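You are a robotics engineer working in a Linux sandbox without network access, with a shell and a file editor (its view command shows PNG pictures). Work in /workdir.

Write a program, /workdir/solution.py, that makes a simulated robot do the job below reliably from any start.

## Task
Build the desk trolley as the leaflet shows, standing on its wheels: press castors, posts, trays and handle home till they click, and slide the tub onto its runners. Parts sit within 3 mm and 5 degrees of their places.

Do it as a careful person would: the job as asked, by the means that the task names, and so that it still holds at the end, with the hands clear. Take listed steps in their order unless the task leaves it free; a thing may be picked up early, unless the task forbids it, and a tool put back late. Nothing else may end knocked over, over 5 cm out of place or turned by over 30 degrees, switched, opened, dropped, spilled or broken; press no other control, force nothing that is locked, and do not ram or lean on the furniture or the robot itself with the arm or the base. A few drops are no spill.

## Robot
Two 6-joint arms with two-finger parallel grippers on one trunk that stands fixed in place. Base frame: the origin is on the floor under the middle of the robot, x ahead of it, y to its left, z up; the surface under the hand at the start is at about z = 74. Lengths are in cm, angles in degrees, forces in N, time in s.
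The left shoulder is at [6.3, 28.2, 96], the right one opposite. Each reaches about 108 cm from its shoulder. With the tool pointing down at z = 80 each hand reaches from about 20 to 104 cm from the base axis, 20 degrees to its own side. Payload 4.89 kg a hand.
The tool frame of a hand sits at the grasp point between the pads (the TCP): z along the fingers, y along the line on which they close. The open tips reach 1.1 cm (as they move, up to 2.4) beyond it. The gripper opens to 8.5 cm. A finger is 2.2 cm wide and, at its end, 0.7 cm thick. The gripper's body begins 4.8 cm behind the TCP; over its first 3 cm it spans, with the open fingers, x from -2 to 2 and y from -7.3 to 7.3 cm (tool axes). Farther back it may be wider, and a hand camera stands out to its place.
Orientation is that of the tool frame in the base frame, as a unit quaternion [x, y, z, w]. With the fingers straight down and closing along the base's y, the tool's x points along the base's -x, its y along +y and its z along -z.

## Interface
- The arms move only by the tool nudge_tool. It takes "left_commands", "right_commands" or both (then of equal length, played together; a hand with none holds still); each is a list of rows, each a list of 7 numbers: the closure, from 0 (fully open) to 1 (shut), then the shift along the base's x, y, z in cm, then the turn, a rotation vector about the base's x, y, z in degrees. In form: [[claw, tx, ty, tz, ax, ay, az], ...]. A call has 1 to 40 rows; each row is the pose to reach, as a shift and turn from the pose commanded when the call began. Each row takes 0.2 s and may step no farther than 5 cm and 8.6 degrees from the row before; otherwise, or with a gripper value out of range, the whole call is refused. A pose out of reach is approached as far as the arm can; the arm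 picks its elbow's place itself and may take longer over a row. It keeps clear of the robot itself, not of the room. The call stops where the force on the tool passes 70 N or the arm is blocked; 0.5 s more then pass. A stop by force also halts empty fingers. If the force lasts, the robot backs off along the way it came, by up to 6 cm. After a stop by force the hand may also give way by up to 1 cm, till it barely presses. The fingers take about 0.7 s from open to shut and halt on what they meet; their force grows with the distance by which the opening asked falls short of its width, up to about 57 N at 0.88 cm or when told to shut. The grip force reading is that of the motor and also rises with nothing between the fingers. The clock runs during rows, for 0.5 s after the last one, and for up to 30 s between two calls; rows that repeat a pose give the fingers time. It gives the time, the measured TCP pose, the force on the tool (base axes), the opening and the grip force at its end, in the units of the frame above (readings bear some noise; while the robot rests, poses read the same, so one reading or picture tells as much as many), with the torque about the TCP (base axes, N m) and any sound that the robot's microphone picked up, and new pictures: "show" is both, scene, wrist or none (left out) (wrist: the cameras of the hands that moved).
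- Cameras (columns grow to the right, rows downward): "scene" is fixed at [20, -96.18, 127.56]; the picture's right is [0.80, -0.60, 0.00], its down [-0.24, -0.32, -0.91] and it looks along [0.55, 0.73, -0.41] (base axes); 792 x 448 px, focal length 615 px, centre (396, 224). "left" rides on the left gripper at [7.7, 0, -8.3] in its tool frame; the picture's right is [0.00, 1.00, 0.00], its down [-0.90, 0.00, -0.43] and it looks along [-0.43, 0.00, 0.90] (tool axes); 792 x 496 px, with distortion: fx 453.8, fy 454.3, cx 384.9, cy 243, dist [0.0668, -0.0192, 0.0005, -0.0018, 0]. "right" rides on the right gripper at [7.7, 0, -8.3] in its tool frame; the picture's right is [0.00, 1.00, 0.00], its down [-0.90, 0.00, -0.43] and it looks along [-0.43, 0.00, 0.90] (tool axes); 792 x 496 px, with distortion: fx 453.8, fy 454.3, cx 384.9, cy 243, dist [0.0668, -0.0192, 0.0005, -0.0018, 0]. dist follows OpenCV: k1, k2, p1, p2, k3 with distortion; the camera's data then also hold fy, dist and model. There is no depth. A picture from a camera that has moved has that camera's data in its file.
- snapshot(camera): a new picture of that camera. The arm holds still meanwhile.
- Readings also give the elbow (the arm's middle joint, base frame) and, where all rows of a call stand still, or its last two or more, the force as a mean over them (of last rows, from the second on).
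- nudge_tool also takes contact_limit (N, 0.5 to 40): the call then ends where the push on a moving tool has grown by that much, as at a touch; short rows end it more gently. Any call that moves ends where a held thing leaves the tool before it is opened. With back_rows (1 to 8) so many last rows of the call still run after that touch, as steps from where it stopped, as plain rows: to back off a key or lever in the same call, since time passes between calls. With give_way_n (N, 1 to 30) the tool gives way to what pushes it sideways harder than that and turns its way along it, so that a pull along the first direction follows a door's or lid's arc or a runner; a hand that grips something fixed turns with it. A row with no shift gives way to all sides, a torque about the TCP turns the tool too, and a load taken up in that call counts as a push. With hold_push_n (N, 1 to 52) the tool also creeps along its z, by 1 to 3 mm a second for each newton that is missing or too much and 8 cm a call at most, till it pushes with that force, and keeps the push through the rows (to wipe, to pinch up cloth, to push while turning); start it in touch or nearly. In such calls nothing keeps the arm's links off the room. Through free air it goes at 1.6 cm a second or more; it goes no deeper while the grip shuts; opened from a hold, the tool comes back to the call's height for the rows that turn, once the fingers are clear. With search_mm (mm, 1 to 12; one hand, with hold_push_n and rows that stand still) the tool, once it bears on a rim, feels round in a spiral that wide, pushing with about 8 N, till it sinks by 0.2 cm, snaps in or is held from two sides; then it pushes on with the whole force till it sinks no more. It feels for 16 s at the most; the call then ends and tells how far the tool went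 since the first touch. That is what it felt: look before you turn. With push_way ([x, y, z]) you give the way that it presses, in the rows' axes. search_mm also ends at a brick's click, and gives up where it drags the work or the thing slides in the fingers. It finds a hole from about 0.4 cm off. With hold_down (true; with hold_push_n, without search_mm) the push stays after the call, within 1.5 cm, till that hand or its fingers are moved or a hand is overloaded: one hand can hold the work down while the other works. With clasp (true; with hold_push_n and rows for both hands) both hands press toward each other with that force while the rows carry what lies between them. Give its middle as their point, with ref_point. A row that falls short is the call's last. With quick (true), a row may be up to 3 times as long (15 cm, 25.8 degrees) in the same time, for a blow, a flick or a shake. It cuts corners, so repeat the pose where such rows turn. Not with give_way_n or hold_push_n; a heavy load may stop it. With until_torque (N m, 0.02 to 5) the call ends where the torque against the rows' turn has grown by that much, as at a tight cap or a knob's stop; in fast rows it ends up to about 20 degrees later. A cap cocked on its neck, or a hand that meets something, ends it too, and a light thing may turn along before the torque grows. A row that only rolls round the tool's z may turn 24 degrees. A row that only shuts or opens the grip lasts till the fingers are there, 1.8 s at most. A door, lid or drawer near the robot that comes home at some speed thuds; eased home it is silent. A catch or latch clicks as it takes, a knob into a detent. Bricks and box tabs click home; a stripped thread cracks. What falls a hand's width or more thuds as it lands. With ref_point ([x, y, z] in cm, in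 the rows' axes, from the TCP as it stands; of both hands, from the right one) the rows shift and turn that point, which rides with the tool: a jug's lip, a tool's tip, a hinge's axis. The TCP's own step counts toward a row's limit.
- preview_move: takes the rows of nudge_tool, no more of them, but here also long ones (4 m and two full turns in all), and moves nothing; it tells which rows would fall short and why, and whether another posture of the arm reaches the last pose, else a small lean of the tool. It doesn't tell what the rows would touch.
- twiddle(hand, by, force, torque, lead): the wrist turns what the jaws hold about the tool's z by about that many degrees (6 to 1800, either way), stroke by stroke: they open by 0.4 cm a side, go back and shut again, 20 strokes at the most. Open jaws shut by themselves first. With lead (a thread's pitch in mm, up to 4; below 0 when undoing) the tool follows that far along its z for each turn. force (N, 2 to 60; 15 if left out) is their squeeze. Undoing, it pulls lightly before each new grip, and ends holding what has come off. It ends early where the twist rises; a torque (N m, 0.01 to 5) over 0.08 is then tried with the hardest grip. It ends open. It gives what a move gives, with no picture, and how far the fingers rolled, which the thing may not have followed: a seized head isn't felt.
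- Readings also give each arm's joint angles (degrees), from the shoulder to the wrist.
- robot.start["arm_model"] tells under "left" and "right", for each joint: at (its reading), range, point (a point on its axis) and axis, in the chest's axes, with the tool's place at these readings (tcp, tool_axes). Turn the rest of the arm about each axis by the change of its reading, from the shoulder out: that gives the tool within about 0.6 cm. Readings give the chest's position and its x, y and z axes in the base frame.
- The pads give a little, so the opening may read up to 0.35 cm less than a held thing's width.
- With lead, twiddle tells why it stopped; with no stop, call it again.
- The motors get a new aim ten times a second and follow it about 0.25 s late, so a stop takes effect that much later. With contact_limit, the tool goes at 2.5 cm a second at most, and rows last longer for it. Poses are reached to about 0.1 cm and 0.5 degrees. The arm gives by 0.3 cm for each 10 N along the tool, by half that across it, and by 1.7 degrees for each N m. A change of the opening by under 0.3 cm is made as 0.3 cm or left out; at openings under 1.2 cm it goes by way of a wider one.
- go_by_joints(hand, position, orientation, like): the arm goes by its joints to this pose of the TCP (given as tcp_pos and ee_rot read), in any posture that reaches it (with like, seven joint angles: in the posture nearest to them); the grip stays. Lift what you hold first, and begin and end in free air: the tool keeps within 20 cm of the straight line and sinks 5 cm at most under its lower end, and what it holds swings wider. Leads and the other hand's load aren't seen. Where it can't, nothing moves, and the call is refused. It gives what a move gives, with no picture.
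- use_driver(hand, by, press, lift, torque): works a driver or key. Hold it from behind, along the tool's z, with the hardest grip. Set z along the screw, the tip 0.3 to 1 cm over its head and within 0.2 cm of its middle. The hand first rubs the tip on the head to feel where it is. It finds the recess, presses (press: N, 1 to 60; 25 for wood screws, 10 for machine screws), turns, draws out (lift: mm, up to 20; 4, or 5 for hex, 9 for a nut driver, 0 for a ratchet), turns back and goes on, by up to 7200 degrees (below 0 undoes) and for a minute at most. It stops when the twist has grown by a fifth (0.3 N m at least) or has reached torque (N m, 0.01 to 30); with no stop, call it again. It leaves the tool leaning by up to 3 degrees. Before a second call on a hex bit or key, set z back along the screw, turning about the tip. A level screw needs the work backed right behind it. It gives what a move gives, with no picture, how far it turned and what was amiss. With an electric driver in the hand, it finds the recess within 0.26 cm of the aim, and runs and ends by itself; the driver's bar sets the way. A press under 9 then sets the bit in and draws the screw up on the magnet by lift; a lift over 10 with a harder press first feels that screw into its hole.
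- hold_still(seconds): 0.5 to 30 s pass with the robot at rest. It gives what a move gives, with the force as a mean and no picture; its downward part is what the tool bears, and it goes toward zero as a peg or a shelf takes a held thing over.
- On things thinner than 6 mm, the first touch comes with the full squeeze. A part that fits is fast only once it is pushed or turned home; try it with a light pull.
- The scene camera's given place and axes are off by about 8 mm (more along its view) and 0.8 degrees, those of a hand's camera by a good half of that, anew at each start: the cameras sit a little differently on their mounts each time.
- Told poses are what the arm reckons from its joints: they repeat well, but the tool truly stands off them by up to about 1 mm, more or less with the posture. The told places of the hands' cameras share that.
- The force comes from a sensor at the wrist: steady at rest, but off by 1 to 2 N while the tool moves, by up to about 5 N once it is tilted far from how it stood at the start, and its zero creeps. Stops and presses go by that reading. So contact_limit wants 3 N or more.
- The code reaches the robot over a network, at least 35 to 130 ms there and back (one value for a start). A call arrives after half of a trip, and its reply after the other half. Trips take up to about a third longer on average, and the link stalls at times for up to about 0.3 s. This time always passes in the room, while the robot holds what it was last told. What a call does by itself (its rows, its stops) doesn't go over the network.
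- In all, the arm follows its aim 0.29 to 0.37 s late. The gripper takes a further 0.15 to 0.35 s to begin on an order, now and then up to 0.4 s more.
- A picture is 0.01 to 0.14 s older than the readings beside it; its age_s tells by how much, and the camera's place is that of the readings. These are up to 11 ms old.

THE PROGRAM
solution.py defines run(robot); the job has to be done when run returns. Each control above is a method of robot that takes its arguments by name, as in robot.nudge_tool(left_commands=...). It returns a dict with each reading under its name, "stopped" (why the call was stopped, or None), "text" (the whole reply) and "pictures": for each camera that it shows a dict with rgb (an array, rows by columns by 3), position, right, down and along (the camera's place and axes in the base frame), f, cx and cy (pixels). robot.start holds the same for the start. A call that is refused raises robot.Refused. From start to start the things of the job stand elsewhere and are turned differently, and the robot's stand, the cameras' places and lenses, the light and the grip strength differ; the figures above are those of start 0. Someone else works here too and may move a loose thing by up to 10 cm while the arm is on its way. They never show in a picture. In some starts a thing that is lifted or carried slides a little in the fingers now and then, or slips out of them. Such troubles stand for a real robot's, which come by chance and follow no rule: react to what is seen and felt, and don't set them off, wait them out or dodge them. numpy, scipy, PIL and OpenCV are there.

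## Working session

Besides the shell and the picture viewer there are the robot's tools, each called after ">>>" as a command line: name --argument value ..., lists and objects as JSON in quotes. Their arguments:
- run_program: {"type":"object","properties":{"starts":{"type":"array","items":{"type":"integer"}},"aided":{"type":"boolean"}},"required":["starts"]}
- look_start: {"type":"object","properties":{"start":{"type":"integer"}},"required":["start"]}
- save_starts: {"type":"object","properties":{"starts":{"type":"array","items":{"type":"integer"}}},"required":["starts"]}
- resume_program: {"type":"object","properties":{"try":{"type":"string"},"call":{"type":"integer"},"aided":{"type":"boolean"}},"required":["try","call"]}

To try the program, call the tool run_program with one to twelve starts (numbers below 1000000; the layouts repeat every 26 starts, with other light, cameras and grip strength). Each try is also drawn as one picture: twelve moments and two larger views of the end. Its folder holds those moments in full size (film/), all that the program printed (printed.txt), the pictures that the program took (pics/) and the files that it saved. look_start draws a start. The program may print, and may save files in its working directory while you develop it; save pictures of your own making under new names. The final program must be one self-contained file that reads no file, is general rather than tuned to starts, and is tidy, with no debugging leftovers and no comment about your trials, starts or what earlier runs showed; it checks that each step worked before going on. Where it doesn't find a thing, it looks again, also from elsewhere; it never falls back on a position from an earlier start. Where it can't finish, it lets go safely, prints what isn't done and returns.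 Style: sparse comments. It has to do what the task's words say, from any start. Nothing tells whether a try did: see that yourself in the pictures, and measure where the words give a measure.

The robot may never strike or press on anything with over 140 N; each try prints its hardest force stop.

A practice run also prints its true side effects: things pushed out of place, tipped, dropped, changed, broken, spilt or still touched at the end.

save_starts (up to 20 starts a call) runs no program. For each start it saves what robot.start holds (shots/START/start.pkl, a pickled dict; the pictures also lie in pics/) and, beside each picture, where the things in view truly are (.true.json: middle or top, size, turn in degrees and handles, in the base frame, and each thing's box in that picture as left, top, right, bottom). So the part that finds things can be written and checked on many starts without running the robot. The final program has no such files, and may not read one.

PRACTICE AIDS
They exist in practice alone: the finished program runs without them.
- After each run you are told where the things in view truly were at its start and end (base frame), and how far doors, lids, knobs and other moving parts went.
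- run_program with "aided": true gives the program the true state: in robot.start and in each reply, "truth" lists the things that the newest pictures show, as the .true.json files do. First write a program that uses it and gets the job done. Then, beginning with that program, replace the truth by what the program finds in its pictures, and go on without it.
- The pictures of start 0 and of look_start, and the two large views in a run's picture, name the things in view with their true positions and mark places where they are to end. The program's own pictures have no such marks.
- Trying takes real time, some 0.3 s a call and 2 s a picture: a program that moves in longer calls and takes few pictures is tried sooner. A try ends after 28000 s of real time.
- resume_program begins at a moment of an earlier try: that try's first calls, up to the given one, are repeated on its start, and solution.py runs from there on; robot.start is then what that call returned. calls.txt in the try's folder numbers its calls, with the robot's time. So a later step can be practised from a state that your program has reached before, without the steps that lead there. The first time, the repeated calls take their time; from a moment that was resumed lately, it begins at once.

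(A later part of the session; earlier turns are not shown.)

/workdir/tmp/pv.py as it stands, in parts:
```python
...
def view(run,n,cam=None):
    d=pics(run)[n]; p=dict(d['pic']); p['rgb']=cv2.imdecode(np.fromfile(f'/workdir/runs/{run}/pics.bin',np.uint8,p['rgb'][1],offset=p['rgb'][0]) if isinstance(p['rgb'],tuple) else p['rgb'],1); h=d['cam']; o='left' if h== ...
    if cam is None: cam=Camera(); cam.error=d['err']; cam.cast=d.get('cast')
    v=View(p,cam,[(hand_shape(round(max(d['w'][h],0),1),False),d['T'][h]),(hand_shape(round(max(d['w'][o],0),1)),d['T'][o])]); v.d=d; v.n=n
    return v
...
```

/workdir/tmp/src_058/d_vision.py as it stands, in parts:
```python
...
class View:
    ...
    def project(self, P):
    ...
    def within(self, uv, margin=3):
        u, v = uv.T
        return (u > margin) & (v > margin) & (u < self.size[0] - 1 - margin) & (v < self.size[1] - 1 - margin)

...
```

```bash
cd /workdir; cat dev/rec.py dev/drop2.py; cat tmp/pv.py; ls runs | tail -30
```

```text
import pickle, time, traceback
MAXCALL=MAXSTEP=1e9; WATCH=(); VERBOSE=JOINTS=0; SEEN=set(); PICS=[]; LOG=open('log.txt','w'); CALLS=[0]; BIN=open('pics.bin','wb')
def P4(T): return '(%.2f %.2f %.2f y%.1f t%.1f)'%(*T[:3,3],heading(T[:3,0]),angle(T[:3,2],Z))
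def log(*a): print(f'[{CALLS[0]} p{len(PICS)} {time.process_time():.0f}s]',*a,file=LOG,flush=True)
class Done(BaseException): pass
T0=time.time()
class Spy:
    def __init__(s,r): s.r=r; s.start=r.start; s.Refused=r.Refused
    def __getattr__(s,k):
        f=getattr(s.r,k)
        def g(**kw):
            if CALLS[0]>=MAXCALL: raise Done
            CALLS[0]+=1; r=f(**kw); s.last=r
            if VERBOSE and k!='snapshot': log(k,{a:(len(v),np.round(v[-1],1).tolist()) if 'comm' in a else v for a,v in kw.items()},r['text'][:VERBOSE].replace('\n',' | '))
            for h,sd in (('left',1),('right',-1)):
                if h+'_commands' in kw:
                    qr=np.delete(np.array(r[h+'_joint angles']),2); qm=joints(sd,[pose(Rotation.from_quat(r[h+'_ee_rot']).as_matrix(),r[h+'_tcp_pos'])])[0]
                    if np.abs(qr-qm).max()>6 or JOINTS: log('   JOINTS',h,qr.round(0),'model',qm.round(0),np.round(r[h+'_tcp_pos'],1),len(kw[h+'_commands']),'t',r['t'],r['text'].split('\n')[0][:150]*(not r['text'].startswith('t:')))
            if r.get('stopped'): h='left' if 'left_commands' in kw else 'right'; log('   STOP',r['stopped'].replace('stopped in ','').replace('the force on the tool changed by as much as was asked','touch')[:31],r[h+'_tcp_pos'],r[h+'_ft_force'])
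            for l in r['text'].split('\n'):
                if 'out of reach' in l: h='left' if 'left_commands' in kw else 'right'; log('   TEXT',l.replace('out of reach, approached as far as the arm can','')[:200],r[h+'_tcp_pos'],r[h+'_joint angles'])
            for l in r['text'].split('\n'):
                if l.startswith('heard'): log('  ',l)
            return r
        return g
_look=Mover.look
def look(self,arm):
    v=_look(self,arm); p=dict(self.robot.last['pictures'][arm.name]); b=cv2.imencode('.png',p['rgb'],[cv2.IMWRITE_PNG_COMPRESSION,1])[1]; p['rgb']=(BIN.tell(),b.size); BIN.write(b.tobytes()); BIN.flush()
    v.n=len(PICS)
    if WATCH:
        tr=self.robot.last.get('truth') or []
        log('     truth',arm.name,[(t['name'][:12],t.get('centre'),t.get('yaw'),t.get('tilt')) for t in tr if any(w in t['name'] for w in WATCH)])
    PICS.append(dict(pic=p,cam=arm.name,T={a.name:a.T for a in self.arms},w={a.name:a.width for a in self.arms},err=arm.camera.error,cast=arm.camera.cast,things=[(t.name,t.T) for t in self.things],wanted=dict(self.wanted),call=CALLS[0],fits=[])); return v
Mover.look=look
_adjust=adjust
def adjust(views,fits,*a,**k):
    r=_adjust(views,fits,*a,**k); LAST[:]=[views,fits]; return r
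LAST=[[],[]]
_refit=refit; _register=register
def refit(views,*a,**k):
    r=_refit(views,*a,**k); LAST[:]=[views,[r]]; return r
def register(views,*a,**k):
    r=_register(views,*a,**k); LAST[:]=[views,r]; return r
def keep():
    for v in LAST[0]: PICS[v.n]['fits']+=[(f.shape.__dict__,f.T,f.score) for f in LAST[1]]
    return 'pics',[v.n for v in LAST[0]],'scores',[round(float(f.score),2) for f in LAST[1]]
def show(x):
    if isinstance(x,Arm): return x.name
    if isinstance(x,Thing): return x.name+(P4(x.T) if x.T is not None else '')
    if isinstance(x,np.ndarray): return P4(x) if x.shape==(4,4) else str(x.round(2)) if x.size<5 else ''
    if isinstance(x,Grasp): return f'G(w{x.width:.1f} o{x.opening} c{x.cost:.2f})'
    if isinstance(x,Plan): return f'Plan({x.cost:.2f} {x.arm.name} {show(x.grasp)})'
    if isinstance(x,(str,int,bool,float,type(None),np.bool_)): return str(x)
    return ''
def traced(name,after=None,before=True):
    f=getattr(Builder,name)
    def g(self,*a,**k):
        if before: log(name,*map(show,a))
        try: r=f(self,*a,**k)
        except Trouble as t:
            if not getattr(t,'told',0): t.told=1; log('!!',name,t,*(keep() if LAST else ()))
            raise
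        if after: log('  ',name,'->',*after(self,r,*a))
        return r
    setattr(Builder,name,g)
for n in 'mount_castor mount_post mount_tray mount_handle hang_tub push_tub turn_over carry_base drag_to_edge drag make_room clear_away recover put_aside hand_over steady poke set_down fetch persist'.split(): traced(n,before=n not in('fetch','persist'))
traced('take_stock',lambda s,r,*a:[show(t) for t in s.things[2:] if t.name!='holder' and not (t.name=='post' and t.T[2,2]>0.99)]+[len(s.holders),len(s.parts('post'))],False)
traced('steady',lambda s,r,*a:[show(s.trolley),*keep()],False)
traced('inspect',lambda s,r,t:[show(t),*keep()],False)
traced('approach',lambda s,r,arm,t,g,sp:[arm.name,show(t),show(g),'tool',P4(arm.T),*keep()],False)
traced('close',lambda s,r,arm,*a:[arm.width],False)
traced('measure',lambda s,r,arm,*a:[show(arm.load),show(s.trolley),'hold',np.round(arm.hold[:3,3],2),'swing %.1f'%arm.swing if arm.grasp.swings else '',*keep()],False)
traced('lay_in',lambda s,r,*a:[P4(inv(s.trolley.T@r[1])@r[0].T),*keep()],False)
traced('locate_tub',lambda s,r,*a:[P4(inv(s.trolley.T@TUB_HOME)@s.tub.T),show(s.trolley),*keep()],False)
traced('locate_trolley',lambda s,r,*a:[show(s.trolley),*keep()],False)
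traced('insert',lambda s,r,arm,*a:[(arm.T[:3,3]-r[:3,3]).round(2),(arm.force-s.unloaded).round(1),'tool',P4(arm.T)],False)
_follow=Builder.follow
def follow(self,arm,poses,**k):
    r=_follow(self,arm,poses,**k)
    if k.get('contact_limit')==20: log('   dip',(arm.T[:3,3]-poses[-1][:3,3]+(0,0,.3 if arm.load.name=='post' else .65)).round(2),(arm.force-self.unloaded).round(1))
    return r
Builder.follow=follow
_relax=Builder.relax
def relax(self,arm):
    log('   relax',P4(arm.T),(arm.force-getattr(self,'unloaded',0)).round(1),self.snapped); _relax(self,arm)
Builder.relax=relax
_travel=Builder.travel
def travel(self,arm,goal,*a):
    A=arm.aim
    try: _travel(self,arm,goal,*a)
    except Trouble: log('   travel',arm.name,P4(A),'->',P4(goal),self.clearance(arm,[A,goal]).round(2),'other',P4(self.other(arm).T)); STATES['t%d'%CALLS[0]]=dump(self),goal; raise
    if apart(arm.T,goal)[0]>0.3 or apart(arm.T,goal)[1]>1.5: log('   SHORT',arm.name,P4(A),'->',P4(goal),'at',P4(arm.T),'other',P4(self.other(arm).T))
Builder.travel=travel
STATES={}; STEP=[0]; RESUME=None
def dump(s):
    return dict(more=dict(wheel_seats=list(s.wheel_seats),tub_off=s.tub_off,rolled=s.rolled),grasps=[a.grasp and a.grasp.__dict__.copy() for a in s.arms],step=STEP[0],wanted=dict(s.wanted),things=[{k:(dict(v.__dict__) if k=='shape' else v) for k,v in t.__dict__.items() if k!='crate'} for t in s.things],
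                arms=[(a.camera.error,a.camera.cast,a.claw,a.T,a.width) for a in s.arms])
def restore(s,d):
    s.wanted=dict(d['wanted']); s.things=[]
    for t in d['things']:
        sh=Shape(); sh.__dict__.update(t['shape']); sh.tubes=[k if len(k)==6 else (*k,np.zeros(3)) for k in sh.tubes]; th=Thing(t['name'],sh); th.__dict__.update({k:v for k,v in t.items() if k!='shape'}); s.things.append(th)
        if th.name in SHAPES: th.reshape(SHAPES[th.name])
    s.table,s.leaflet,s.trolley=s.things[:3]; s.holders=s.parts('holder'); s.__dict__.update(d.get('more',{})); s.tub=(s.parts('hanging tub') or [None])[0]
    for a,g in zip(s.arms,d.get('grasps',[])): a.grasp=g and Grasp(g['T'],g['width'],g['opening'])
    for a,(e,c,claw,T,w) in zip(s.arms,d['arms']): a.camera.error,a.camera.cast,a.claw,a.T,a.aim,a.width=e,c,claw,T,T,w
_persist=Builder.persist; _calibrate=Builder.calibrate; SKIP=[0]
def persist(self,step,*a):
    if step==self.calibrate: return _persist(self,step)
    STEP[0]+=1
    if STEP[0]<SKIP[0]: return
    STATES[CALLS[0]]=dump(self); log('== step',STEP[0],'wall %.0f'%(time.time()-T0))
    if STEP[0]>MAXSTEP: raise Done
    return _persist(self,step,*a)
def calibrate(self):
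    if not RESUME: return _calibrate(self)
    d=pickle.load(open(f'/workdir/runs/{RESUME[0]}/states.pkl','rb'))[RESUME[1]]; restore(self,d); self.scatter=3.0; self.calibrated=True; SKIP[0]=d['step']; CALLS[0]=RESUME[1]
Builder.persist=persist; Builder.calibrate=calibrate
_run=run
def run(robot):
    if 'left_tcp_pos' not in robot.start: robot.start=robot.hold_still(seconds=0.5)
    try: _run(Spy(robot))
    except Done: pass
    except Exception: log(traceback.format_exc()); print(traceback.format_exc()[-600:])
    finally: log('end'); pickle.dump(PICS,open('pics.pkl','wb')); pickle.dump(STATES,open('states.pkl','wb'))
# practice only: lets go of parts while they are carried, to exercise the recovery
DROPS={'post':0.6}; ROLLED=0.5
DROPPED=set(); RNG=[]; FUSE=[None]
_take=Builder.take
def take(self,arm,thing,grasp):
    _take(self,arm,thing,grasp)
    if not RNG: RNG.append(np.random.default_rng(int(abs(arm.T[:3,3].sum())*1000))); RNG.append(RNG[0].random()<ROLLED); log('ROLLED',RNG[1])
    self.rolled|=RNG[1]; FUSE[0]=None
    if STEP[0] not in DROPPED:
        DROPPED.add(STEP[0])
        if RNG[0].random()<DROPS.get(thing.name,0): FUSE[0]=int(RNG[0].integers(2,18))
Builder.take=take
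_f2=Builder.follow
def follow(self,arm,poses,**k):
    poses=list(poses)
    if FUSE[0] is not None and arm.load and not k:
        if FUSE[0]<len(poses)-1:
            n=FUSE[0]; FUSE[0]=None; thing=arm.load; w=arm.width
            if n: _f2(self,arm,poses[:n])
            log('DROP',show(thing)); arm.claw=1-(w+1.2)/OPEN
            _f2(self,arm,poses[n:n+3]); self.spread(arm,0); log('   still held?',arm.width)
            return _f2(self,arm,poses[n+3:])
        FUSE[0]-=len(poses)-1
    return _f2(self,arm,poses,**k)
Builder.follow=follow
_m2=Builder.measure
def measure(self,*a,**k): FUSE[0]=None; return _m2(self,*a,**k)
Builder.measure=measure
TRUTH={}
_look2=Mover.look
def look(self,arm):
    v=_look2(self,arm)
    for t in self.robot.last.get('truth') or []:
        if t.get('centre') is not None: TRUTH[t['name'],tuple(np.round(t['centre']))]=t
    return v
Mover.look=look
_rec=Builder.recover
def recover(self):
    TRUTH.clear()
    try: _rec(self)
    finally:
        ts=[(n.split()[-1],t['centre'],t.get('yaw'),t.get('tilt')) for (n,_),t in TRUTH.items()]
        log('     TRUE posts',sum(t[0]=='post' for t in ts),[t for t in ts if t[0]=='base' or t[0] in DROPS and not (t[0]=='post' and (t[3] or 0)<3 and min(abs(t[1][2]-z) for z in (79.5,85.4,95.5))<0.3)])
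Builder.recover=recover
#!/usr/bin/env python3
"""pv.py RUN n n n [-k zoom] [-c cols] [-raw] [-z size]: logged pictures with their fits -> tmp/a.png"""
import sys; sys.path.insert(0,'/workdir/tmp')
from dv import *
load_src('abcdefghij',globals())
def P4(T): return '(%.2f %.2f %.2f y%.1f t%.1f)'%(*T[:3,3],heading(T[:3,0]),angle(T[:3,2],Z))
def mkshape(d):
    s=Shape(); s.__dict__.update(d); s.tubes=[t if len(t)==6 else (*t,np.zeros(3)) for t in s.tubes]; return s
_c={}
def pics(run):
    if run not in _c: _c[run]=pickle.load(open((glob.glob(f'/workdir/runs/{run}/pics.pkl')+glob.glob(f'/workdir/runs/{run}*/pics.pkl'))[0],'rb'))
    return _c[run]
def view(run,n,cam=None):
    d=pics(run)[n]; p=dict(d['pic']); p['rgb']=cv2.imdecode(np.fromfile(f'/workdir/runs/{run}/pics.bin',np.uint8,p['rgb'][1],offset=p['rgb'][0]) if isinstance(p['rgb'],tuple) else p['rgb'],1); h=d['cam']; o='left' if h=='right' else 'right'
    if cam is None: cam=Camera(); cam.error=d['err']; cam.cast=d.get('cast')
    v=View(p,cam,[(hand_shape(round(max(d['w'][h],0),1),False),d['T'][h]),(hand_shape(round(max(d['w'][o],0),1)),d['T'][o])]); v.d=d; v.n=n
    return v
def states(run): return pickle.load(open((glob.glob(f'/workdir/runs/{run}/states.pkl')+glob.glob(f'/workdir/runs/{run}*/states.pkl'))[0],'rb'))
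def builder(run,call):
    class R: pass
    d=pickle.load(open(f'/workdir/tmp/states/{run}.pkl','rb')) if call is None else states(run)[call]
    s=Builder.__new__(Builder); s.left,s.right=s.arms=[Arm(h) for h in HANDS]; s.random=np.random.default_rng(1); s.snapped=False
    s.wanted=dict(d['wanted']); s.things=[]
    for t in d['things']:
        th=Thing(t['name'],mkshape(t['shape'])); th.__dict__.update({k:v for k,v in t.items() if k!='shape'}); s.things.append(th)
    s.table,s.leaflet,s.trolley=s.things[:3]; s.holders=s.parts('holder'); s.wheel_seats=[]; s.scatter=3.0; s.calibrated=True; s.tub_off=0; s.unloaded=np.zeros(3); s.__dict__.update(d.get('more',{})); s.tub=(s.parts('hanging tub') or [None])[0]
    for a,(e,c,claw,T,w) in zip(s.arms,d['arms']): a.camera.error,a.camera.cast,a.claw,a.T,a.aim,a.width=e,c,claw,T,T,w
    return s
if __name__=='__main__':
    a=sys.argv[1:]; opt=lambda k,d: float(a.pop(a.index(k)+1)) if k in a else d
    k,c,z,sc=opt('-k',1),opt('-c',2),opt('-z',0),opt('-s',1); ims=[]; ns=[int(x) for x in a[1:] if x.isdigit()]
    for n in ns:
        v=view(a[0],n); fits=[] if '-raw' in a else [(mkshape(s),T) for s,T,_ in v.d['fits'][-2:]]
        mid=lambda f: apply(f[1],np.mean(f[0].bounds(),0))
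        if "-lab" in a: v.rgb=(PAL[v.label][...,::-1]/1.15).astype(np.uint8)
        ims.append(overlay(v,fits,k,0.15,mid((mkshape(v.d['fits'][-2:][0][0]),v.d['fits'][-2:][0][1])) if z else None,z,flip=True))
    mont(ims,int(c),'/workdir/tmp/a.png',sc,labels=ns)
059_start264
059_start267
059_start268
059_start270
059_start272
059_start273
059_start275
059_start276
059_start278
059_start280
059_start282
060_start286
060_start288
060_start289
060_start290
060_start291
060_start297
060_start298
060_start299
060_start302
060_start304
060_start307
060_start311
061_start297
062_start297
063_start297
064_start297
065_start297
066_start297
067_start297
```

```bash
cd /workdir; cat src/a_geom.py; grep -n "def \|^class " src/b_shape.py src/c_kin.py; diff tmp/src_058/f_robot.py src/f_robot.py | head -80
```

```text
"""Builds the desk trolley: castors, posts, shelf, posts, top, handle, tub."""
import collections
import contextlib
import copy
import functools
import heapq
import itertools
import math

import cv2
import numpy as np
from scipy.ndimage import gaussian_filter, maximum_filter1d
from scipy.spatial.transform import Rotation

HANDS = ("left", "right")
X, Y, Z = np.eye(3)
DOWN = np.diag([-1.0, 1.0, -1.0])
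MIRROR = np.diag([1.0, -1.0, 1.0])
TABLE = 74.0


class Trouble(Exception):
    """A step could not be done."""


# ---------------------------------------------------------------- geometry

def unit(v):
    v = np.asarray(v, float)
    return v / np.maximum(np.linalg.norm(v, axis=-1, keepdims=True), 1e-12)


def turn(axis, degrees):
    return cv2.Rodrigues(unit(axis) * np.radians(degrees))[0]


def turn_vector(R):
    return np.degrees(Rotation.from_matrix(R).as_rotvec())


def angle(a, b):
    return np.degrees(np.arccos(np.clip(unit(a) @ unit(b), -1, 1)))


def heading(v):
    return np.degrees(np.arctan2(v[1], v[0]))


def wrap(degrees, period=360):
    return (degrees + period / 2) % period - period / 2


def pose(R=None, p=(0, 0, 0)):
    T = np.eye(4)
    T[:3, 3] = p
    if R is not None:
        T[:3, :3] = R
    return T


def flat(x, y, z, yaw):
    return pose(turn(Z, yaw), (x, y, z))


def inv(T):
    return pose(T[:3, :3].T, -T[:3, :3].T @ T[:3, 3])


def apply(T, P):
    return np.asarray(P, float) @ T[:3, :3].T + T[:3, 3]


def shifted(T, d):
    return pose(T[:3, :3], T[:3, 3] + d)


def swung(T, R, about):
    return pose(R @ T[:3, :3], R @ (T[:3, 3] - about) + about)


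def frame(z, y):
    """Axes with the given z, and y as near as can be to the given one."""
    z = unit(z)
    x = unit(np.cross(y, z))
    return np.column_stack([x, np.cross(z, x), z])


def across(axis):
    return frame(axis, X if abs(unit(axis)[0]) < 0.8 else Y)


def align(a, b):
    """The least turn that takes direction a to b."""
    axis = np.cross(unit(a), unit(b))
    return turn(axis if np.linalg.norm(axis) > 1e-9 else across(a)[:, 0], angle(a, b))


def apart(A, B):
    cos = (np.trace(A[:3, :3].T @ B[:3, :3]) - 1) / 2
    return np.linalg.norm(A[:3, 3] - B[:3, 3]), np.degrees(np.arccos(np.clip(cos, -1, 1)))


def straight(A, B, step):
    """Poses from after A up to B."""
    far, bent = apart(A, B)
    swing = np.radians(turn_vector(B[:3, :3] @ A[:3, :3].T))
    n = int(max(1, np.ceil(far / step), np.ceil(bent / 3)))
    return [pose(cv2.Rodrigues(t * swing)[0] @ A[:3, :3], A[:3, 3] + t * (B[:3, 3] - A[:3, 3])) for t in np.arange(1, n + 1) / n]
src/b_shape.py:4:def portions(counts):
src/b_shape.py:11:class Shape:
src/b_shape.py:14:    def __init__(self):
src/b_shape.py:17:    def box(self, lo, hi, edges=1.0):
src/b_shape.py:27:    def rod(self, a, b, r, edges=1.0, caps=(1.0, 1.0), r_end=None):
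src/b_shape.py:38:    def rounded(self, a, b, inward, r, weight=1.0, crease=0.2):
src/b_shape.py:43:    def line(self, a, b, weight=1.0):
src/b_shape.py:47:    def ring(self, centre, axis, r, weight=1.0):
src/b_shape.py:51:    def add(self, other, by):
src/b_shape.py:58:    def bounds(self, R=np.eye(3)):
src/b_shape.py:65:    def middle(self):
src/b_shape.py:68:    def balls(self, least=0.3):
src/b_shape.py:82:    def edges(self, eye, step):
src/b_shape.py:110:    def hides(self, eye, P, grow=0.0):
src/b_shape.py:134:    def distance(self, P):
src/c_kin.py:10:def mirrored(side, T):
src/c_kin.py:16:def turns(k, degrees):
src/c_kin.py:24:def joints(side, poses):
src/c_kin.py:41:def leeway(q):
src/c_kin.py:46:def skeleton(side, q):
src/c_kin.py:62:def course(side, A, B, step):
src/c_kin.py:81:def leaning(yaw, lean=0.0):
src/c_kin.py:86:def sighting(point, distance, yaw, pitch, roll=0.0):
20a21,30
> def carried(points, poses):
>     return points[:, :3] @ poses[:, :3, :3].transpose(0, 2, 1) + poses[:, None, :3, 3]
> 
> 
> def off_itself(poses, corners):
>     """How far the wrist keeps from the trunk, and the hand from its own forearm."""
>     fold = np.linalg.norm(carried(KNUCKLES, poses) - corners[:, None, 3], axis=2) - KNUCKLES[:, 3] - FOREARM_END
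>     return np.minimum(fold.min(1), off_trunk(corners))
> 
> 
34,36c44,45
<     poses = np.asarray(poses)
<     P = thing.balls[:, :3] @ poses[:, :3, :3].transpose(0, 2, 1) + poses[:, None, :3, 3]
<     return nearest(P, thing.balls[:, 3], [other for other in things if other is not thing], care)
---
>     others = [other for other in things if other is not thing]
>     return nearest(carried(thing.balls, np.asarray(poses)), thing.balls[:, 3], others, care)
73,74c82,84
<         """A cost that grows toward the joint limits, and is infinite at them."""
<         spare = leeway(joints(self.side, poses))
---
>         """A cost that grows toward the arm's limits, and is infinite at them."""
>         q = joints(self.side, poses)
>         spare = np.minimum(leeway(q), 6 * off_itself(np.asarray(poses), skeleton(self.side, q)[1]))
191d200
<         carried = lambda balls, T: balls[:, :3] @ T[:, :3, :3].transpose(0, 2, 1) + T[:, None, :3, 3]
194,195c203
<         folded = (np.linalg.norm(carried(KNUCKLES, poses) - corners[:, None, 3], axis=2) < KNUCKLES[:, 3] + FOREARM_END).any(1)
<         good = (leeway(q) >= 0) & (off_trunk(corners) > 0) & ~folded | anyway
---
>         good = (leeway(q) >= 0) & (off_itself(poses, corners) > 0) | anyway
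213,214c221,222
<         """Plain ways first, unless the robot has just cut one short."""
<         high = max(A[2, 3], B[2, 3])
---
>         """Plain and low ways first, unless the robot has just cut one short."""
>         raised = lambda T, z: self.drawn_in(arm, shifted(T, (z - T[2, 3]) * Z))
217,218c225,228
<             for rise in (0, 4, 8, 13, 19, 26, 34):
<                 up, over = (self.drawn_in(arm, shifted(T, (high + rise - T[2, 3]) * Z)) for T in (A, B))
---
>             for high in max(A[2, 3], B[2, 3]) + np.array([0, 4, 8, 13, 19, 26, 34]):
>                 up, over = raised(A, high), raised(B, high)
>                 for low in np.arange(A[2, 3], min(high - 2, A[2, 3] + 13), 4) if arm.load else ():
>                     yield [raised(A, low), over, B]
```

```bash
cd /workdir/runs; for r in 060_start288 060_start289 060_start291; do echo "=== $r"; grep -E '!!|DROP|TRUE|== step|make_room|put_aside' $r/log.txt | cut -c1-200 | awk 'NR<=200' | tail -22; done
```

```text
=== 060_start288
[797 p146 141s] == step 13 wall 1538
[807 p149 143s] make_room post(78.77 -7.98 75.04 y87.7 t90.2)
[807 p149 143s] !! make_room the post can't be gripped where it lies pics [146, 147, 148] scores [0.85]
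[834 p161 149s]      TRUE posts 8 [('base', [82.8, -22.2, 80.4], -91.0, 0), ('post', [82.5, -8.6, 75.0], 80.0, 90), ('post', [79.3, -11.1, 75.0], -96.0, 90)]
[842 p164 150s] make_room post(78.80 -7.99 75.01 y85.7 t90.4)
[842 p164 150s] !! make_room the post can't be gripped where it lies pics [163, 161, 162] scores [0.83]
[867 p176 156s]      TRUE posts 8 [('base', [82.8, -22.2, 80.4], -91.0, 0), ('post', [82.5, -8.6, 75.0], 80.0, 90), ('post', [79.3, -11.1, 75.0], -96.0, 90)]
[875 p179 157s] make_room post(78.80 -7.98 75.02 y88.5 t90.4)
[875 p179 157s] !! make_room the post can't be gripped where it lies pics [178, 176, 177] scores [0.84]
[900 p191 164s]      TRUE posts 8 [('base', [82.8, -22.2, 80.4], -91.0, 0), ('post', [82.5, -8.6, 75.0], 80.0, 90), ('post', [79.3, -11.1, 75.0], -96.0, 90)]
[908 p194 165s] make_room post(78.79 -7.98 74.99 y-102.8 t90.4)
[908 p194 165s] !! make_room the post can't be gripped where it lies pics [193, 191, 192] scores [0.83]
[933 p206 171s]      TRUE posts 8 [('base', [82.8, -22.2, 80.4], -91.0, 0), ('post', [82.5, -8.6, 75.0], 80.0, 90), ('post', [79.3, -11.1, 75.0], -96.0, 90)]
[941 p209 172s] make_room post(78.80 -7.99 74.99 y-104.3 t90.3)
[941 p209 172s] !! make_room the post can't be gripped where it lies pics [208, 206, 207] scores [0.83]
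[966 p221 178s]      TRUE posts 8 [('base', [82.8, -22.2, 80.4], -91.0, 0), ('post', [82.5, -8.6, 75.0], 80.0, 90), ('post', [79.3, -11.1, 75.0], -96.0, 90)]
[974 p224 179s] make_room post(78.80 -7.97 75.03 y-104.0 t90.3)
[974 p224 179s] !! make_room the post can't be gripped where it lies pics [223, 221, 222] scores [0.84]
[999 p236 185s]      TRUE posts 8 [('base', [82.8, -22.2, 80.4], -91.0, 0), ('post', [82.5, -8.6, 75.0], 80.0, 90), ('post', [79.3, -11.1, 75.0], -96.0, 90)]
[1007 p239 186s] make_room post(78.78 -7.99 75.00 y-150.3 t90.2)
[1007 p239 186s] !! make_room the post can't be gripped where it lies pics [236, 238, 237] scores [0.83]
[1007 p239 186s] !! persist giving up pics [236, 238, 237] scores [0.83]
=== 060_start289
[798 p155 163s] DROP post(67.43 24.45 84.50 y-56.1 t17.9)
[800 p155 163s] !! insert the post slipped out of the fingers pics [154] scores [0.81]
[830 p167 170s]      TRUE posts 8 [('base', [78.9, -6.5, 80.4], -90.0, 0), ('post', [65.9, 31.4, 76.8], 55.0, 90), ('post', [79.2, 36.1, 75.0], 149.0, 90), ('post', [76.3, 9.2, 76.8], -176.0, 90)]
[855 p173 177s] !! measure the post or the trolley is not where it was pics [171, 172] scores [0.34, 0.8]
[862 p176 178s] put_aside left
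[862 p176 179s] !! put_aside there is no free spot for the post pics [173, 175, 174] scores [0.81]
[862 p176 179s]      TRUE posts 8 [('base', [78.9, -6.5, 80.4], -90.0, 0), ('post', [75.5, -17.1, 99.3], -122.0, 37), ('post', [79.2, 36.1, 75.0], 149.0, 90), ('post', [76.3, 9.2, 76.8], -176.0, 90)]
[868 p179 180s] put_aside left
[868 p179 181s] !! put_aside there is no free spot for the post pics [178, 177, 176] scores [0.79]
[868 p179 181s]      TRUE posts 8 [('base', [78.9, -6.5, 80.4], -90.0, 0), ('post', [75.5, -17.1, 99.3], -122.0, 37), ('post', [79.2, 36.1, 75.0], 149.0, 90), ('post', [76.3, 9.2, 76.8], -176.0, 90)]
[874 p182 183s] put_aside left
[874 p182 183s] !! put_aside there is no free spot for the post pics [179, 180, 181] scores [0.8]
[874 p182 183s]      TRUE posts 8 [('base', [78.9, -6.5, 80.4], -90.0, 0), ('post', [75.5, -17.1, 99.3], -122.0, 37), ('post', [79.2, 36.1, 75.0], 149.0, 90), ('post', [76.3, 9.2, 76.8], -176.0, 90)]
[881 p185 185s] put_aside left
[881 p185 186s] !! put_aside there is no free spot for the post pics [183, 184, 182] scores [0.8]
[881 p185 186s]      TRUE posts 8 [('base', [78.9, -6.5, 80.4], -90.0, 0), ('post', [75.5, -17.1, 99.3], -122.0, 37), ('post', [79.2, 36.1, 75.0], 149.0, 90), ('post', [76.3, 9.2, 76.8], -176.0, 90)]
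[887 p188 187s] put_aside left
[887 p188 188s] !! put_aside there is no free spot for the post pics [186, 187, 185] scores [0.79]
[887 p188 188s]      TRUE posts 8 [('base', [78.9, -6.5, 80.4], -90.0, 0), ('post', [75.5, -17.1, 99.3], -122.0, 37), ('post', [79.2, 36.1, 75.0], 149.0, 90), ('post', [76.3, 9.2, 76.8], -176.0, 90)]
[887 p188 188s] !! persist giving up pics [186, 187, 185] scores [0.79]
[887 p188 188s] put_aside left
[887 p188 189s] !! put_aside there is no free spot for the post pics [186, 187, 185] scores [0.79]
=== 060_start291
[677 p140 143s] make_room post(64.70 16.22 75.00 y-110.1 t90.1)
[677 p140 145s] !! make_room the post can't be gripped where it lies pics [137, 138, 139] scores [0.83]
[704 p152 150s]      TRUE posts 8 [('base', [79.3, -6.5, 80.4], -88.0, 0), ('post', [77.6, -2.5, 80.5], -50.0, 90), ('post', [68.2, 15.1, 75.0], 73.0, 90), ('post', [0.5, 43.2, 1.0], 58.0, 90)]
[710 p155 153s] make_room post(64.71 16.21 75.00 y-107.7 t90.1)
[710 p155 155s] !! make_room the post can't be gripped where it lies pics [152, 153, 154] scores [0.85]
[736 p167 161s]      TRUE posts 8 [('base', [79.3, -6.5, 80.4], -88.0, 0), ('post', [77.6, -2.5, 80.5], -50.0, 90), ('post', [68.2, 15.1, 75.0], 73.0, 90), ('post', [0.5, 43.2, 1.0], 58.0, 90)]
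[743 p170 163s] make_room post(64.71 16.19 75.00 y-107.3 t90.1)
[743 p170 165s] !! make_room the post can't be gripped where it lies pics [167, 168, 169] scores [0.83]
[775 p185 174s] !! inspect the post is not where it was pics [182, 184, 183] scores [0.02]
[775 p185 174s]      TRUE posts 8 [('base', [79.3, -6.5, 80.4], -88.0, 0), ('post', [77.6, -2.5, 80.5], -50.0, 90), ('post', [68.2, 15.1, 75.0], 73.0, 90), ('post', [0.5, 43.2, 1.0], 58.0, 90)]
[783 p188 176s] make_room post(64.71 16.22 75.01 y-107.3 t90.1)
[783 p188 178s] !! make_room the post can't be gripped where it lies pics [185, 186, 187] scores [0.81]
[809 p200 184s]      TRUE posts 8 [('base', [79.3, -6.5, 80.4], -88.0, 0), ('post', [77.6, -2.5, 80.5], -50.0, 90), ('post', [68.2, 15.1, 75.0], 73.0, 90), ('post', [0.5, 43.2, 1.0], 58.0, 90)]
[815 p203 187s] make_room post(64.72 16.22 74.98 y-107.2 t90.1)
[815 p203 189s] !! make_room the post can't be gripped where it lies pics [200, 201, 202] scores [0.85]
[841 p215 195s]      TRUE posts 8 [('base', [79.3, -6.5, 80.4], -88.0, 0), ('post', [77.6, -2.5, 80.5], -50.0, 90), ('post', [68.2, 15.1, 75.0], 73.0, 90), ('post', [0.5, 43.2, 1.0], 58.0, 90)]
[847 p218 198s] make_room post(64.73 16.20 75.00 y-107.3 t90.1)
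[847 p218 200s] !! make_room the post can't be gripped where it lies pics [216, 215, 217] scores [0.84]
[873 p230 206s]      TRUE posts 8 [('base', [79.3, -6.5, 80.4], -88.0, 0), ('post', [77.6, -2.5, 80.5], -50.0, 90), ('post', [68.2, 15.1, 75.0], 73.0, 90), ('post', [0.5, 43.2, 1.0], 58.0, 90)]
[879 p233 208s] make_room post(64.70 16.21 75.01 y-107.3 t90.2)
[879 p233 210s] !! make_room the post can't be gripped where it lies pics [231, 230, 232] scores [0.83]
[879 p233 210s] !! persist giving up pics [231, 230, 232] scores [0.83]
```

```bash
cd /workdir/runs; awk '/\[798 p155/,/\[868 p179/' 060_start289/log.txt | cut -c1-260 | head -30; cd ../tmp; python3 pv.py 060_start289 170 171 172 169 -s 0.8
```

```text
[798 p155 163s] DROP post(67.43 24.45 84.50 y-56.1 t17.9)
[800 p155 163s]    travel left (66.80 38.83 87.14 y-19.2 t160.0) -> (73.02 -15.69 102.44 y89.7 t159.8) [3. 3.] other (45.99 -45.93 103.93 y-170.1 t170.1)
[800 p155 163s] !! insert the post slipped out of the fingers pics [154] scores [0.81]
[800 p155 163s] recover
[830 p167 170s]    take_stock -> base(78.85 -6.53 79.06 y89.9 t0.1) top(92.01 -41.05 75.10 y-16.8 t0.0) tub(69.75 -49.97 74.07 y83.6 t0.1) handle(92.89 -29.46 76.52 y73.5 t133.0) post(76.02 12.78 76.98 y120.2 t91.8) post(77.28 32.88 75.12 y-112.5 t91.1) post(6
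[830 p167 170s]      TRUE posts 8 [('base', [78.9, -6.5, 80.4], -90.0, 0), ('post', [65.9, 31.4, 76.8], 55.0, 90), ('post', [79.2, 36.1, 75.0], 149.0, 90), ('post', [76.3, 9.2, 76.8], -176.0, 90)]
[830 p167 170s] mount_post [-9.2  5.7  0. ] 1
[837 p170 175s]    inspect -> post(68.92 29.30 76.80 y52.4 t90.1) pics [169, 168, 167] scores [0.72]
[844 p171 175s]    approach -> left post(68.98 29.38 76.77 y53.2 t90.1) G(w2.0 o3.6 c0.64) tool (61.65 34.03 77.48 y-77.5 t115.3) pics [170] scores [0.78]
[846 p171 175s]    close -> 2.0
[855 p173 177s] !! measure the post or the trolley is not where it was pics [171, 172] scores [0.34, 0.8]
[855 p173 177s] recover
[862 p176 178s] put_aside left
[862 p176 179s] !! put_aside there is no free spot for the post pics [173, 175, 174] scores [0.81]
[862 p176 179s]      TRUE posts 8 [('base', [78.9, -6.5, 80.4], -90.0, 0), ('post', [75.5, -17.1, 99.3], -122.0, 37), ('post', [79.2, 36.1, 75.0], 149.0, 90), ('post', [76.3, 9.2, 76.8], -176.0, 90)]
[862 p176 179s] recover
[868 p179 180s] put_aside left
```

View /workdir/tmp/a.png

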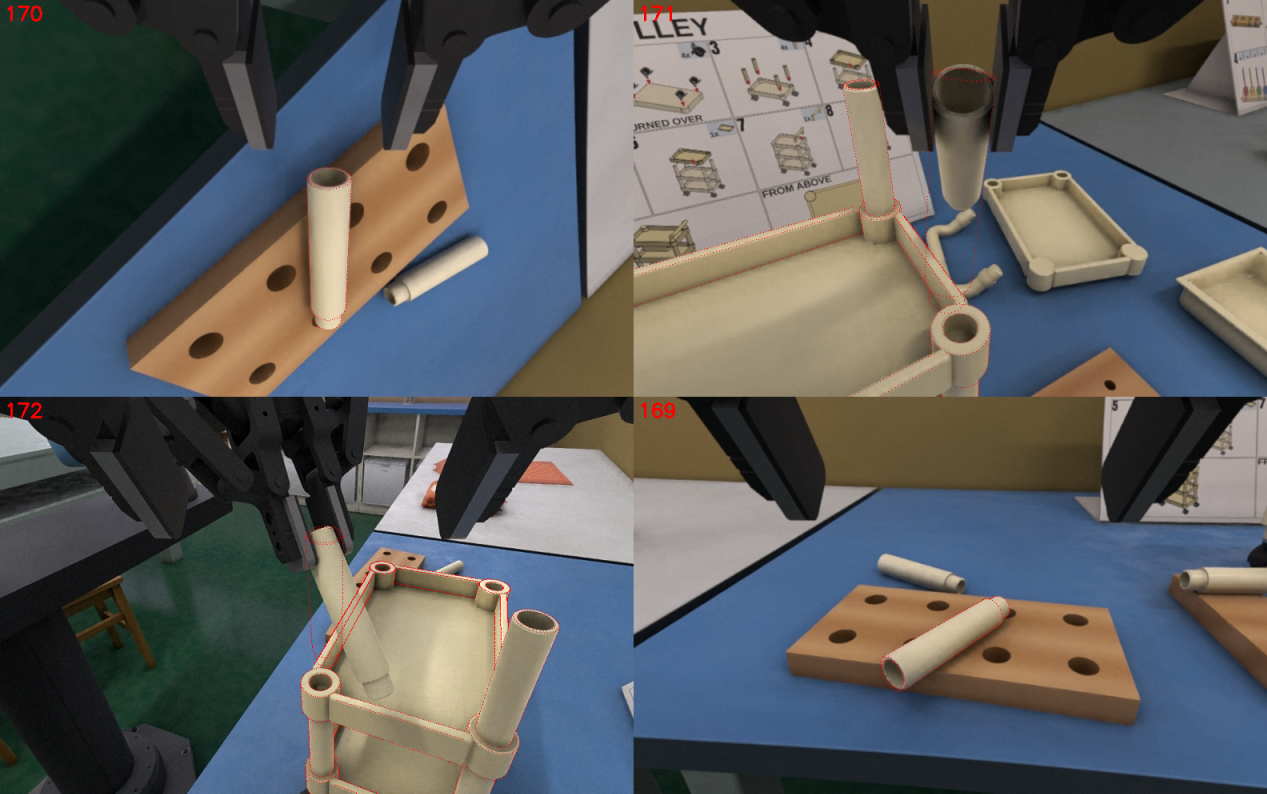

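```bash
cd /workdir/runs; for r in 291 298 299 302 307 311 304 290; do echo "=== $r"; grep -E 'TRUE' 060_start$r/log.txt | sed 's/ *TRUE posts//' | awk '{k=$0; sub(/^\[[^]]*\]/,"",k); if(k!=p) print; p=k}' | cut -c1-260 | tail -4;  grep -E '!!' 060_start$r/log.txt | tail -2 | cut -c1-120; done
```

```text
=== 291
[411 p89 107s] 8 [('base', [78.7, -6.3, 80.4], -89.0, 0), ('post', [76.6, -2.2, 80.5], -51.0, 90)]
[513 p108 119s] 8 [('base', [78.9, -6.2, 80.4], -88.0, 0), ('post', [76.9, -2.0, 80.5], -50.0, 90), ('post', [0.5, 43.2, 1.0], 58.0, 90)]
[643 p134 138s] 8 [('base', [79.3, -6.3, 80.4], -89.0, 0), ('post', [77.5, -2.3, 80.5], -51.0, 90), ('post', [68.2, 15.1, 75.0], 73.0, 90), ('post', [0.5, 43.2, 1.0], 58.0, 90)]
[704 p152 150s] 8 [('base', [79.3, -6.5, 80.4], -88.0, 0), ('post', [77.6, -2.5, 80.5], -50.0, 90), ('post', [68.2, 15.1, 75.0], 73.0, 90), ('post', [0.5, 43.2, 1.0], 58.0, 90)]
[879 p233 210s] !! make_room the post can't be gripped where it lies pics [231, 230, 232] scores [0.83]
[879 p233 210s] !! persist giving up pics [231, 230, 232] scores [0.83]
=== 298
[619 p123 133s] 8 [('base', [78.8, -6.6, 80.4], -89.0, 0), ('post', [69.1, 54.2, 74.6], -90.0, 90), ('post', [76.3, -12.7, 81.6], 0.0, 73)]
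[659 p136 141s] 8 [('base', [78.8, -6.6, 80.4], -89.0, 0), ('post', [59.9, 35.7, 75.0], 131.0, 90), ('post', [69.1, 54.2, 74.6], -90.0, 90), ('post', [76.3, -12.7, 81.6], 0.0, 73)]
[753 p161 156s] 8 [('base', [78.8, -6.5, 80.4], -89.0, 0), ('post', [98.5, 47.2, 75.0], -99.0, 90), ('post', [76.4, -12.7, 81.6], 0.0, 73)]
[818 p179 165s] 8 [('base', [78.8, -6.6, 80.4], -90.0, 0), ('post', [76.4, -12.7, 81.6], 0.0, 73)]
[969 p248 202s] !! fetch no post is in view pics [246, 245, 247] scores [0.1]
[969 p248 202s] !! persist giving up pics [246, 245, 247] scores [0.1]
=== 299
[444 p103 137s] 8 [('base', [83.6, -16.0, 80.4], -89.0, 0), ('post', [81.7, -21.9, 80.5], -130.0, 90), ('post', [85.6, -3.2, 75.0], 92.0, 90)]
[545 p122 152s] 8 [('base', [83.9, -16.1, 80.4], -89.0, 0), ('post', [74.9, 11.5, 80.7], -66.0, 0), ('post', [82.0, -21.9, 80.5], -130.0, 90), ('post', [85.6, -3.2, 75.0], 92.0, 90)]
[678 p148 169s] 8 [('base', [84.2, -16.1, 80.4], -89.0, 0), ('post', [72.0, 14.7, 76.8], -78.0, 90), ('post', [82.4, -21.9, 80.5], -130.0, 90), ('post', [85.6, -3.2, 75.0], 92.0, 90)]
[760 p167 179s] 8 [('base', [84.1, -16.1, 80.4], -89.0, 0), ('post', [92.8, -1.9, 76.0], -72.0, 74), ('post', [82.3, -21.9, 80.5], -130.0, 90), ('post', [85.6, -3.5, 75.0], 92.0, 90)]
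[971 p251 263s] !! make_room the post can't be gripped where it lies pics [250, 248, 249] scores [0.86]
[971 p251 263s] !! persist giving up pics [250, 248, 249] scores [0.86]
=== 302
[420 p91 117s] 7 [('base', [78.7, -11.2, 80.4], -90.0, 0), ('post', [75.0, 26.6, 79.6], -81.0, 9), ('post', [75.1, 23.1, 79.6], -97.0, 30)]
[588 p120 137s] 7 [('base', [78.9, -11.1, 80.4], -91.0, 0), ('post', [76.2, -12.7, 90.6], -25.0, 90)]
[662 p136 146s] 7 [('base', [78.8, -11.1, 80.4], -91.0, 0), ('post', [76.2, -12.8, 90.6], -25.0, 90), ('post', [73.7, 19.9, 80.7], -80.0, 0)]
[756 p157 157s] 7 [('base', [78.9, -11.1, 80.4], -91.0, 0), ('post', [76.2, -12.8, 90.6], -25.0, 90)]
[900 p223 191s] !! fetch no post is in view pics [222, 211, 212, 216] scores [0.82]
[900 p223 191s] !! persist giving up pics [222, 211, 212, 216] scores [0.82]
=== 307
[485 p104 129s] 8 [('base', [83.3, -21.3, 80.4], -90.0, 0), ('post', [80.2, 10.3, 76.8], 56.0, 90), ('post', [85.0, 0.2, 75.0], -92.0, 90), ('post', [79.6, -25.8, 80.5], 21.0, 90)]
[555 p120 145s] 8 [('base', [83.3, -21.4, 80.4], -90.0, 0), ('post', [80.2, 10.3, 76.8], 56.0, 90), ('post', [85.0, 0.2, 75.0], -92.0, 90), ('post', [79.6, -25.9, 80.5], 21.0, 90)]
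[689 p146 164s] 8 [('base', [83.6, -21.5, 80.4], -90.0, 0), ('post', [87.5, -7.4, 75.0], 110.0, 90), ('post', [80.1, 10.3, 76.8], 56.0, 90), ('post', [85.0, 0.2, 75.0], -92.0, 90), ('post', [79.8, -25.9, 80.5], 20.0, 90)]
[759 p167 174s] 8 [('base', [83.6, -21.4, 80.4], -90.0, 0), ('post', [87.5, -7.4, 75.0], 110.0, 90), ('post', [85.0, 0.2, 75.0], -92.0, 90), ('post', [79.8, -25.8, 80.5], 20.0, 90)]
[933 p245 212s] !! make_room the post can't be gripped where it lies pics [242, 243, 244] scores [0.85]
[933 p245 212s] !! persist giving up pics [242, 243, 244] scores [0.85]
=== 311
[337 p72 93s] 8 [('base', [83.7, -16.4, 80.4], -90.0, 0), ('post', [79.1, -15.9, 80.5], -176.0, 90)]
[492 p97 112s] 8 [('base', [83.8, -16.2, 80.4], -90.0, 0), ('post', [79.2, -15.7, 80.5], -176.0, 90)]
[646 p126 133s] 8 [('base', [83.8, -16.2, 80.4], -90.0, 0), ('post', [66.7, 24.9, 75.0], 168.0, 90), ('post', [79.3, -15.8, 80.5], -176.0, 90)]
[723 p148 144s] 8 [('base', [83.8, -16.2, 80.4], -90.0, 0), ('post', [79.3, -15.8, 80.5], -176.0, 90)]
[853 p208 174s] !! fetch no post is in view pics [200, 201, 207, 196] scores [0.8]
[853 p208 174s] !! persist giving up pics [200, 201, 207, 196] scores [0.8]
=== 304
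[441 p93 110s] 8 [('base', [78.5, -11.4, 80.4], -90.0, 0), ('post', [71.2, 0.4, 75.0], 111.0, 90), ('post', [75.7, 9.9, 75.5], 101.0, 97)]
[586 p120 128s] 8 [('base', [78.6, -11.5, 80.4], -91.0, 0), ('post', [71.2, 0.4, 75.0], 111.0, 90), ('post', [75.7, 9.8, 75.5], 100.0, 97)]
[748 p153 150s] 8 [('base', [78.7, -11.4, 80.4], -91.0, 0), ('post', [127.3, 42.4, 75.0], 22.0, 90), ('post', [71.4, 0.1, 75.0], -68.0, 90), ('post', [75.9, 9.6, 75.5], 98.0, 96)]
[892 p185 168s] 8 [('base', [78.6, -11.4, 80.4], -90.0, 0), ('post', [127.3, 42.4, 75.0], 22.0, 90), ('post', [75.9, 9.6, 75.5], 98.0, 96)]
[1075 p269 215s] !! make_room the post can't be gripped where it lies pics [268, 266, 267] scores [0.8]
[1075 p269 215s] !! persist giving up pics [268, 266, 267] scores [0.8]
=== 290
[444 p91 107s] 8 [('base', [73.7, -1.7, 80.4], -90.0, 0), ('post', [38.3, 16.6, 1.0], 80.0, 90), ('post', [65.5, 20.2, 78.9], -32.0, 0)]
[573 p114 122s] 8 [('base', [73.9, -1.8, 80.4], -90.0, 0), ('post', [30.1, 37.5, 1.0], 97.0, 90), ('post', [38.3, 16.6, 1.0], 80.0, 90)]
[649 p133 134s] 8 [('base', [74.0, -1.8, 80.4], -90.0, 0), ('post', [60.7, 32.5, 80.7], -83.0, 0), ('post', [30.1, 37.5, 1.0], 97.0, 90), ('post', [38.3, 16.6, 1.0], 80.0, 90)]
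[755 p157 145s] 8 [('base', [74.1, -1.7, 80.4], -89.0, 0), ('post', [30.1, 37.5, 1.0], 97.0, 90), ('post', [38.3, 16.6, 1.0], 80.0, 90)]
[885 p217 174s] !! fetch no post is in view pics [205, 211, 212, 216] scores [0.8]
[885 p217 174s] !! persist giving up pics [205, 211, 212, 216] scores [0.8]
```

```bash
cd /workdir/tmp; cat > it0.py <<'E'
from pv import *
CASES=[('060_start291',89,(76.6,-2.2,80.5),-51),('060_start298',123,(76.3,-12.7,81.6),0),('060_start299',103,(81.7,-21.9,80.5),-130),('060_start302',120,(76.2,-12.7,90.6),-25),('060_start307',104,(79.6,-25.8,80.5),21),('060_start311',72,(79.1,-15.9,80.5),-176)]
if __name__=='__main__':
    ims=[]
    for run,n,c,yaw in CASES:
        vs=[view(run,k) for k in range(n-15,n)]
        vs=[v for v in vs if v.within(v.project(np.array([c])),40)[0]]
        print(run,[v.n for v in vs])
        for v in vs[:4]:
            u=v.project(np.array([c]))[0]; ims.append(cv2.resize(cv2.getRectSubPix(v.rgb,(200,140),tuple(u)),None,fx=1.5,fy=1.5)[...,::-1].copy())
        ims+=[ims[-1]*0]*(4-len(vs[:4]))
    cv2.imwrite('a.png',np.vstack([np.hstack(ims[k:k+4]) for k in range(0,len(ims),4)]))
E
python3 it0.py
```

```text
060_start291 [77, 78, 83, 84, 88]
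060_start298 [108, 111, 112, 117, 118, 122]
060_start299 [88, 89, 92, 99]
060_start302 [105, 106, 108, 109, 114, 119]
060_start307 [90, 92, 93]
060_start311 [57, 58, 60, 61, 64, 66, 67, 71]
```

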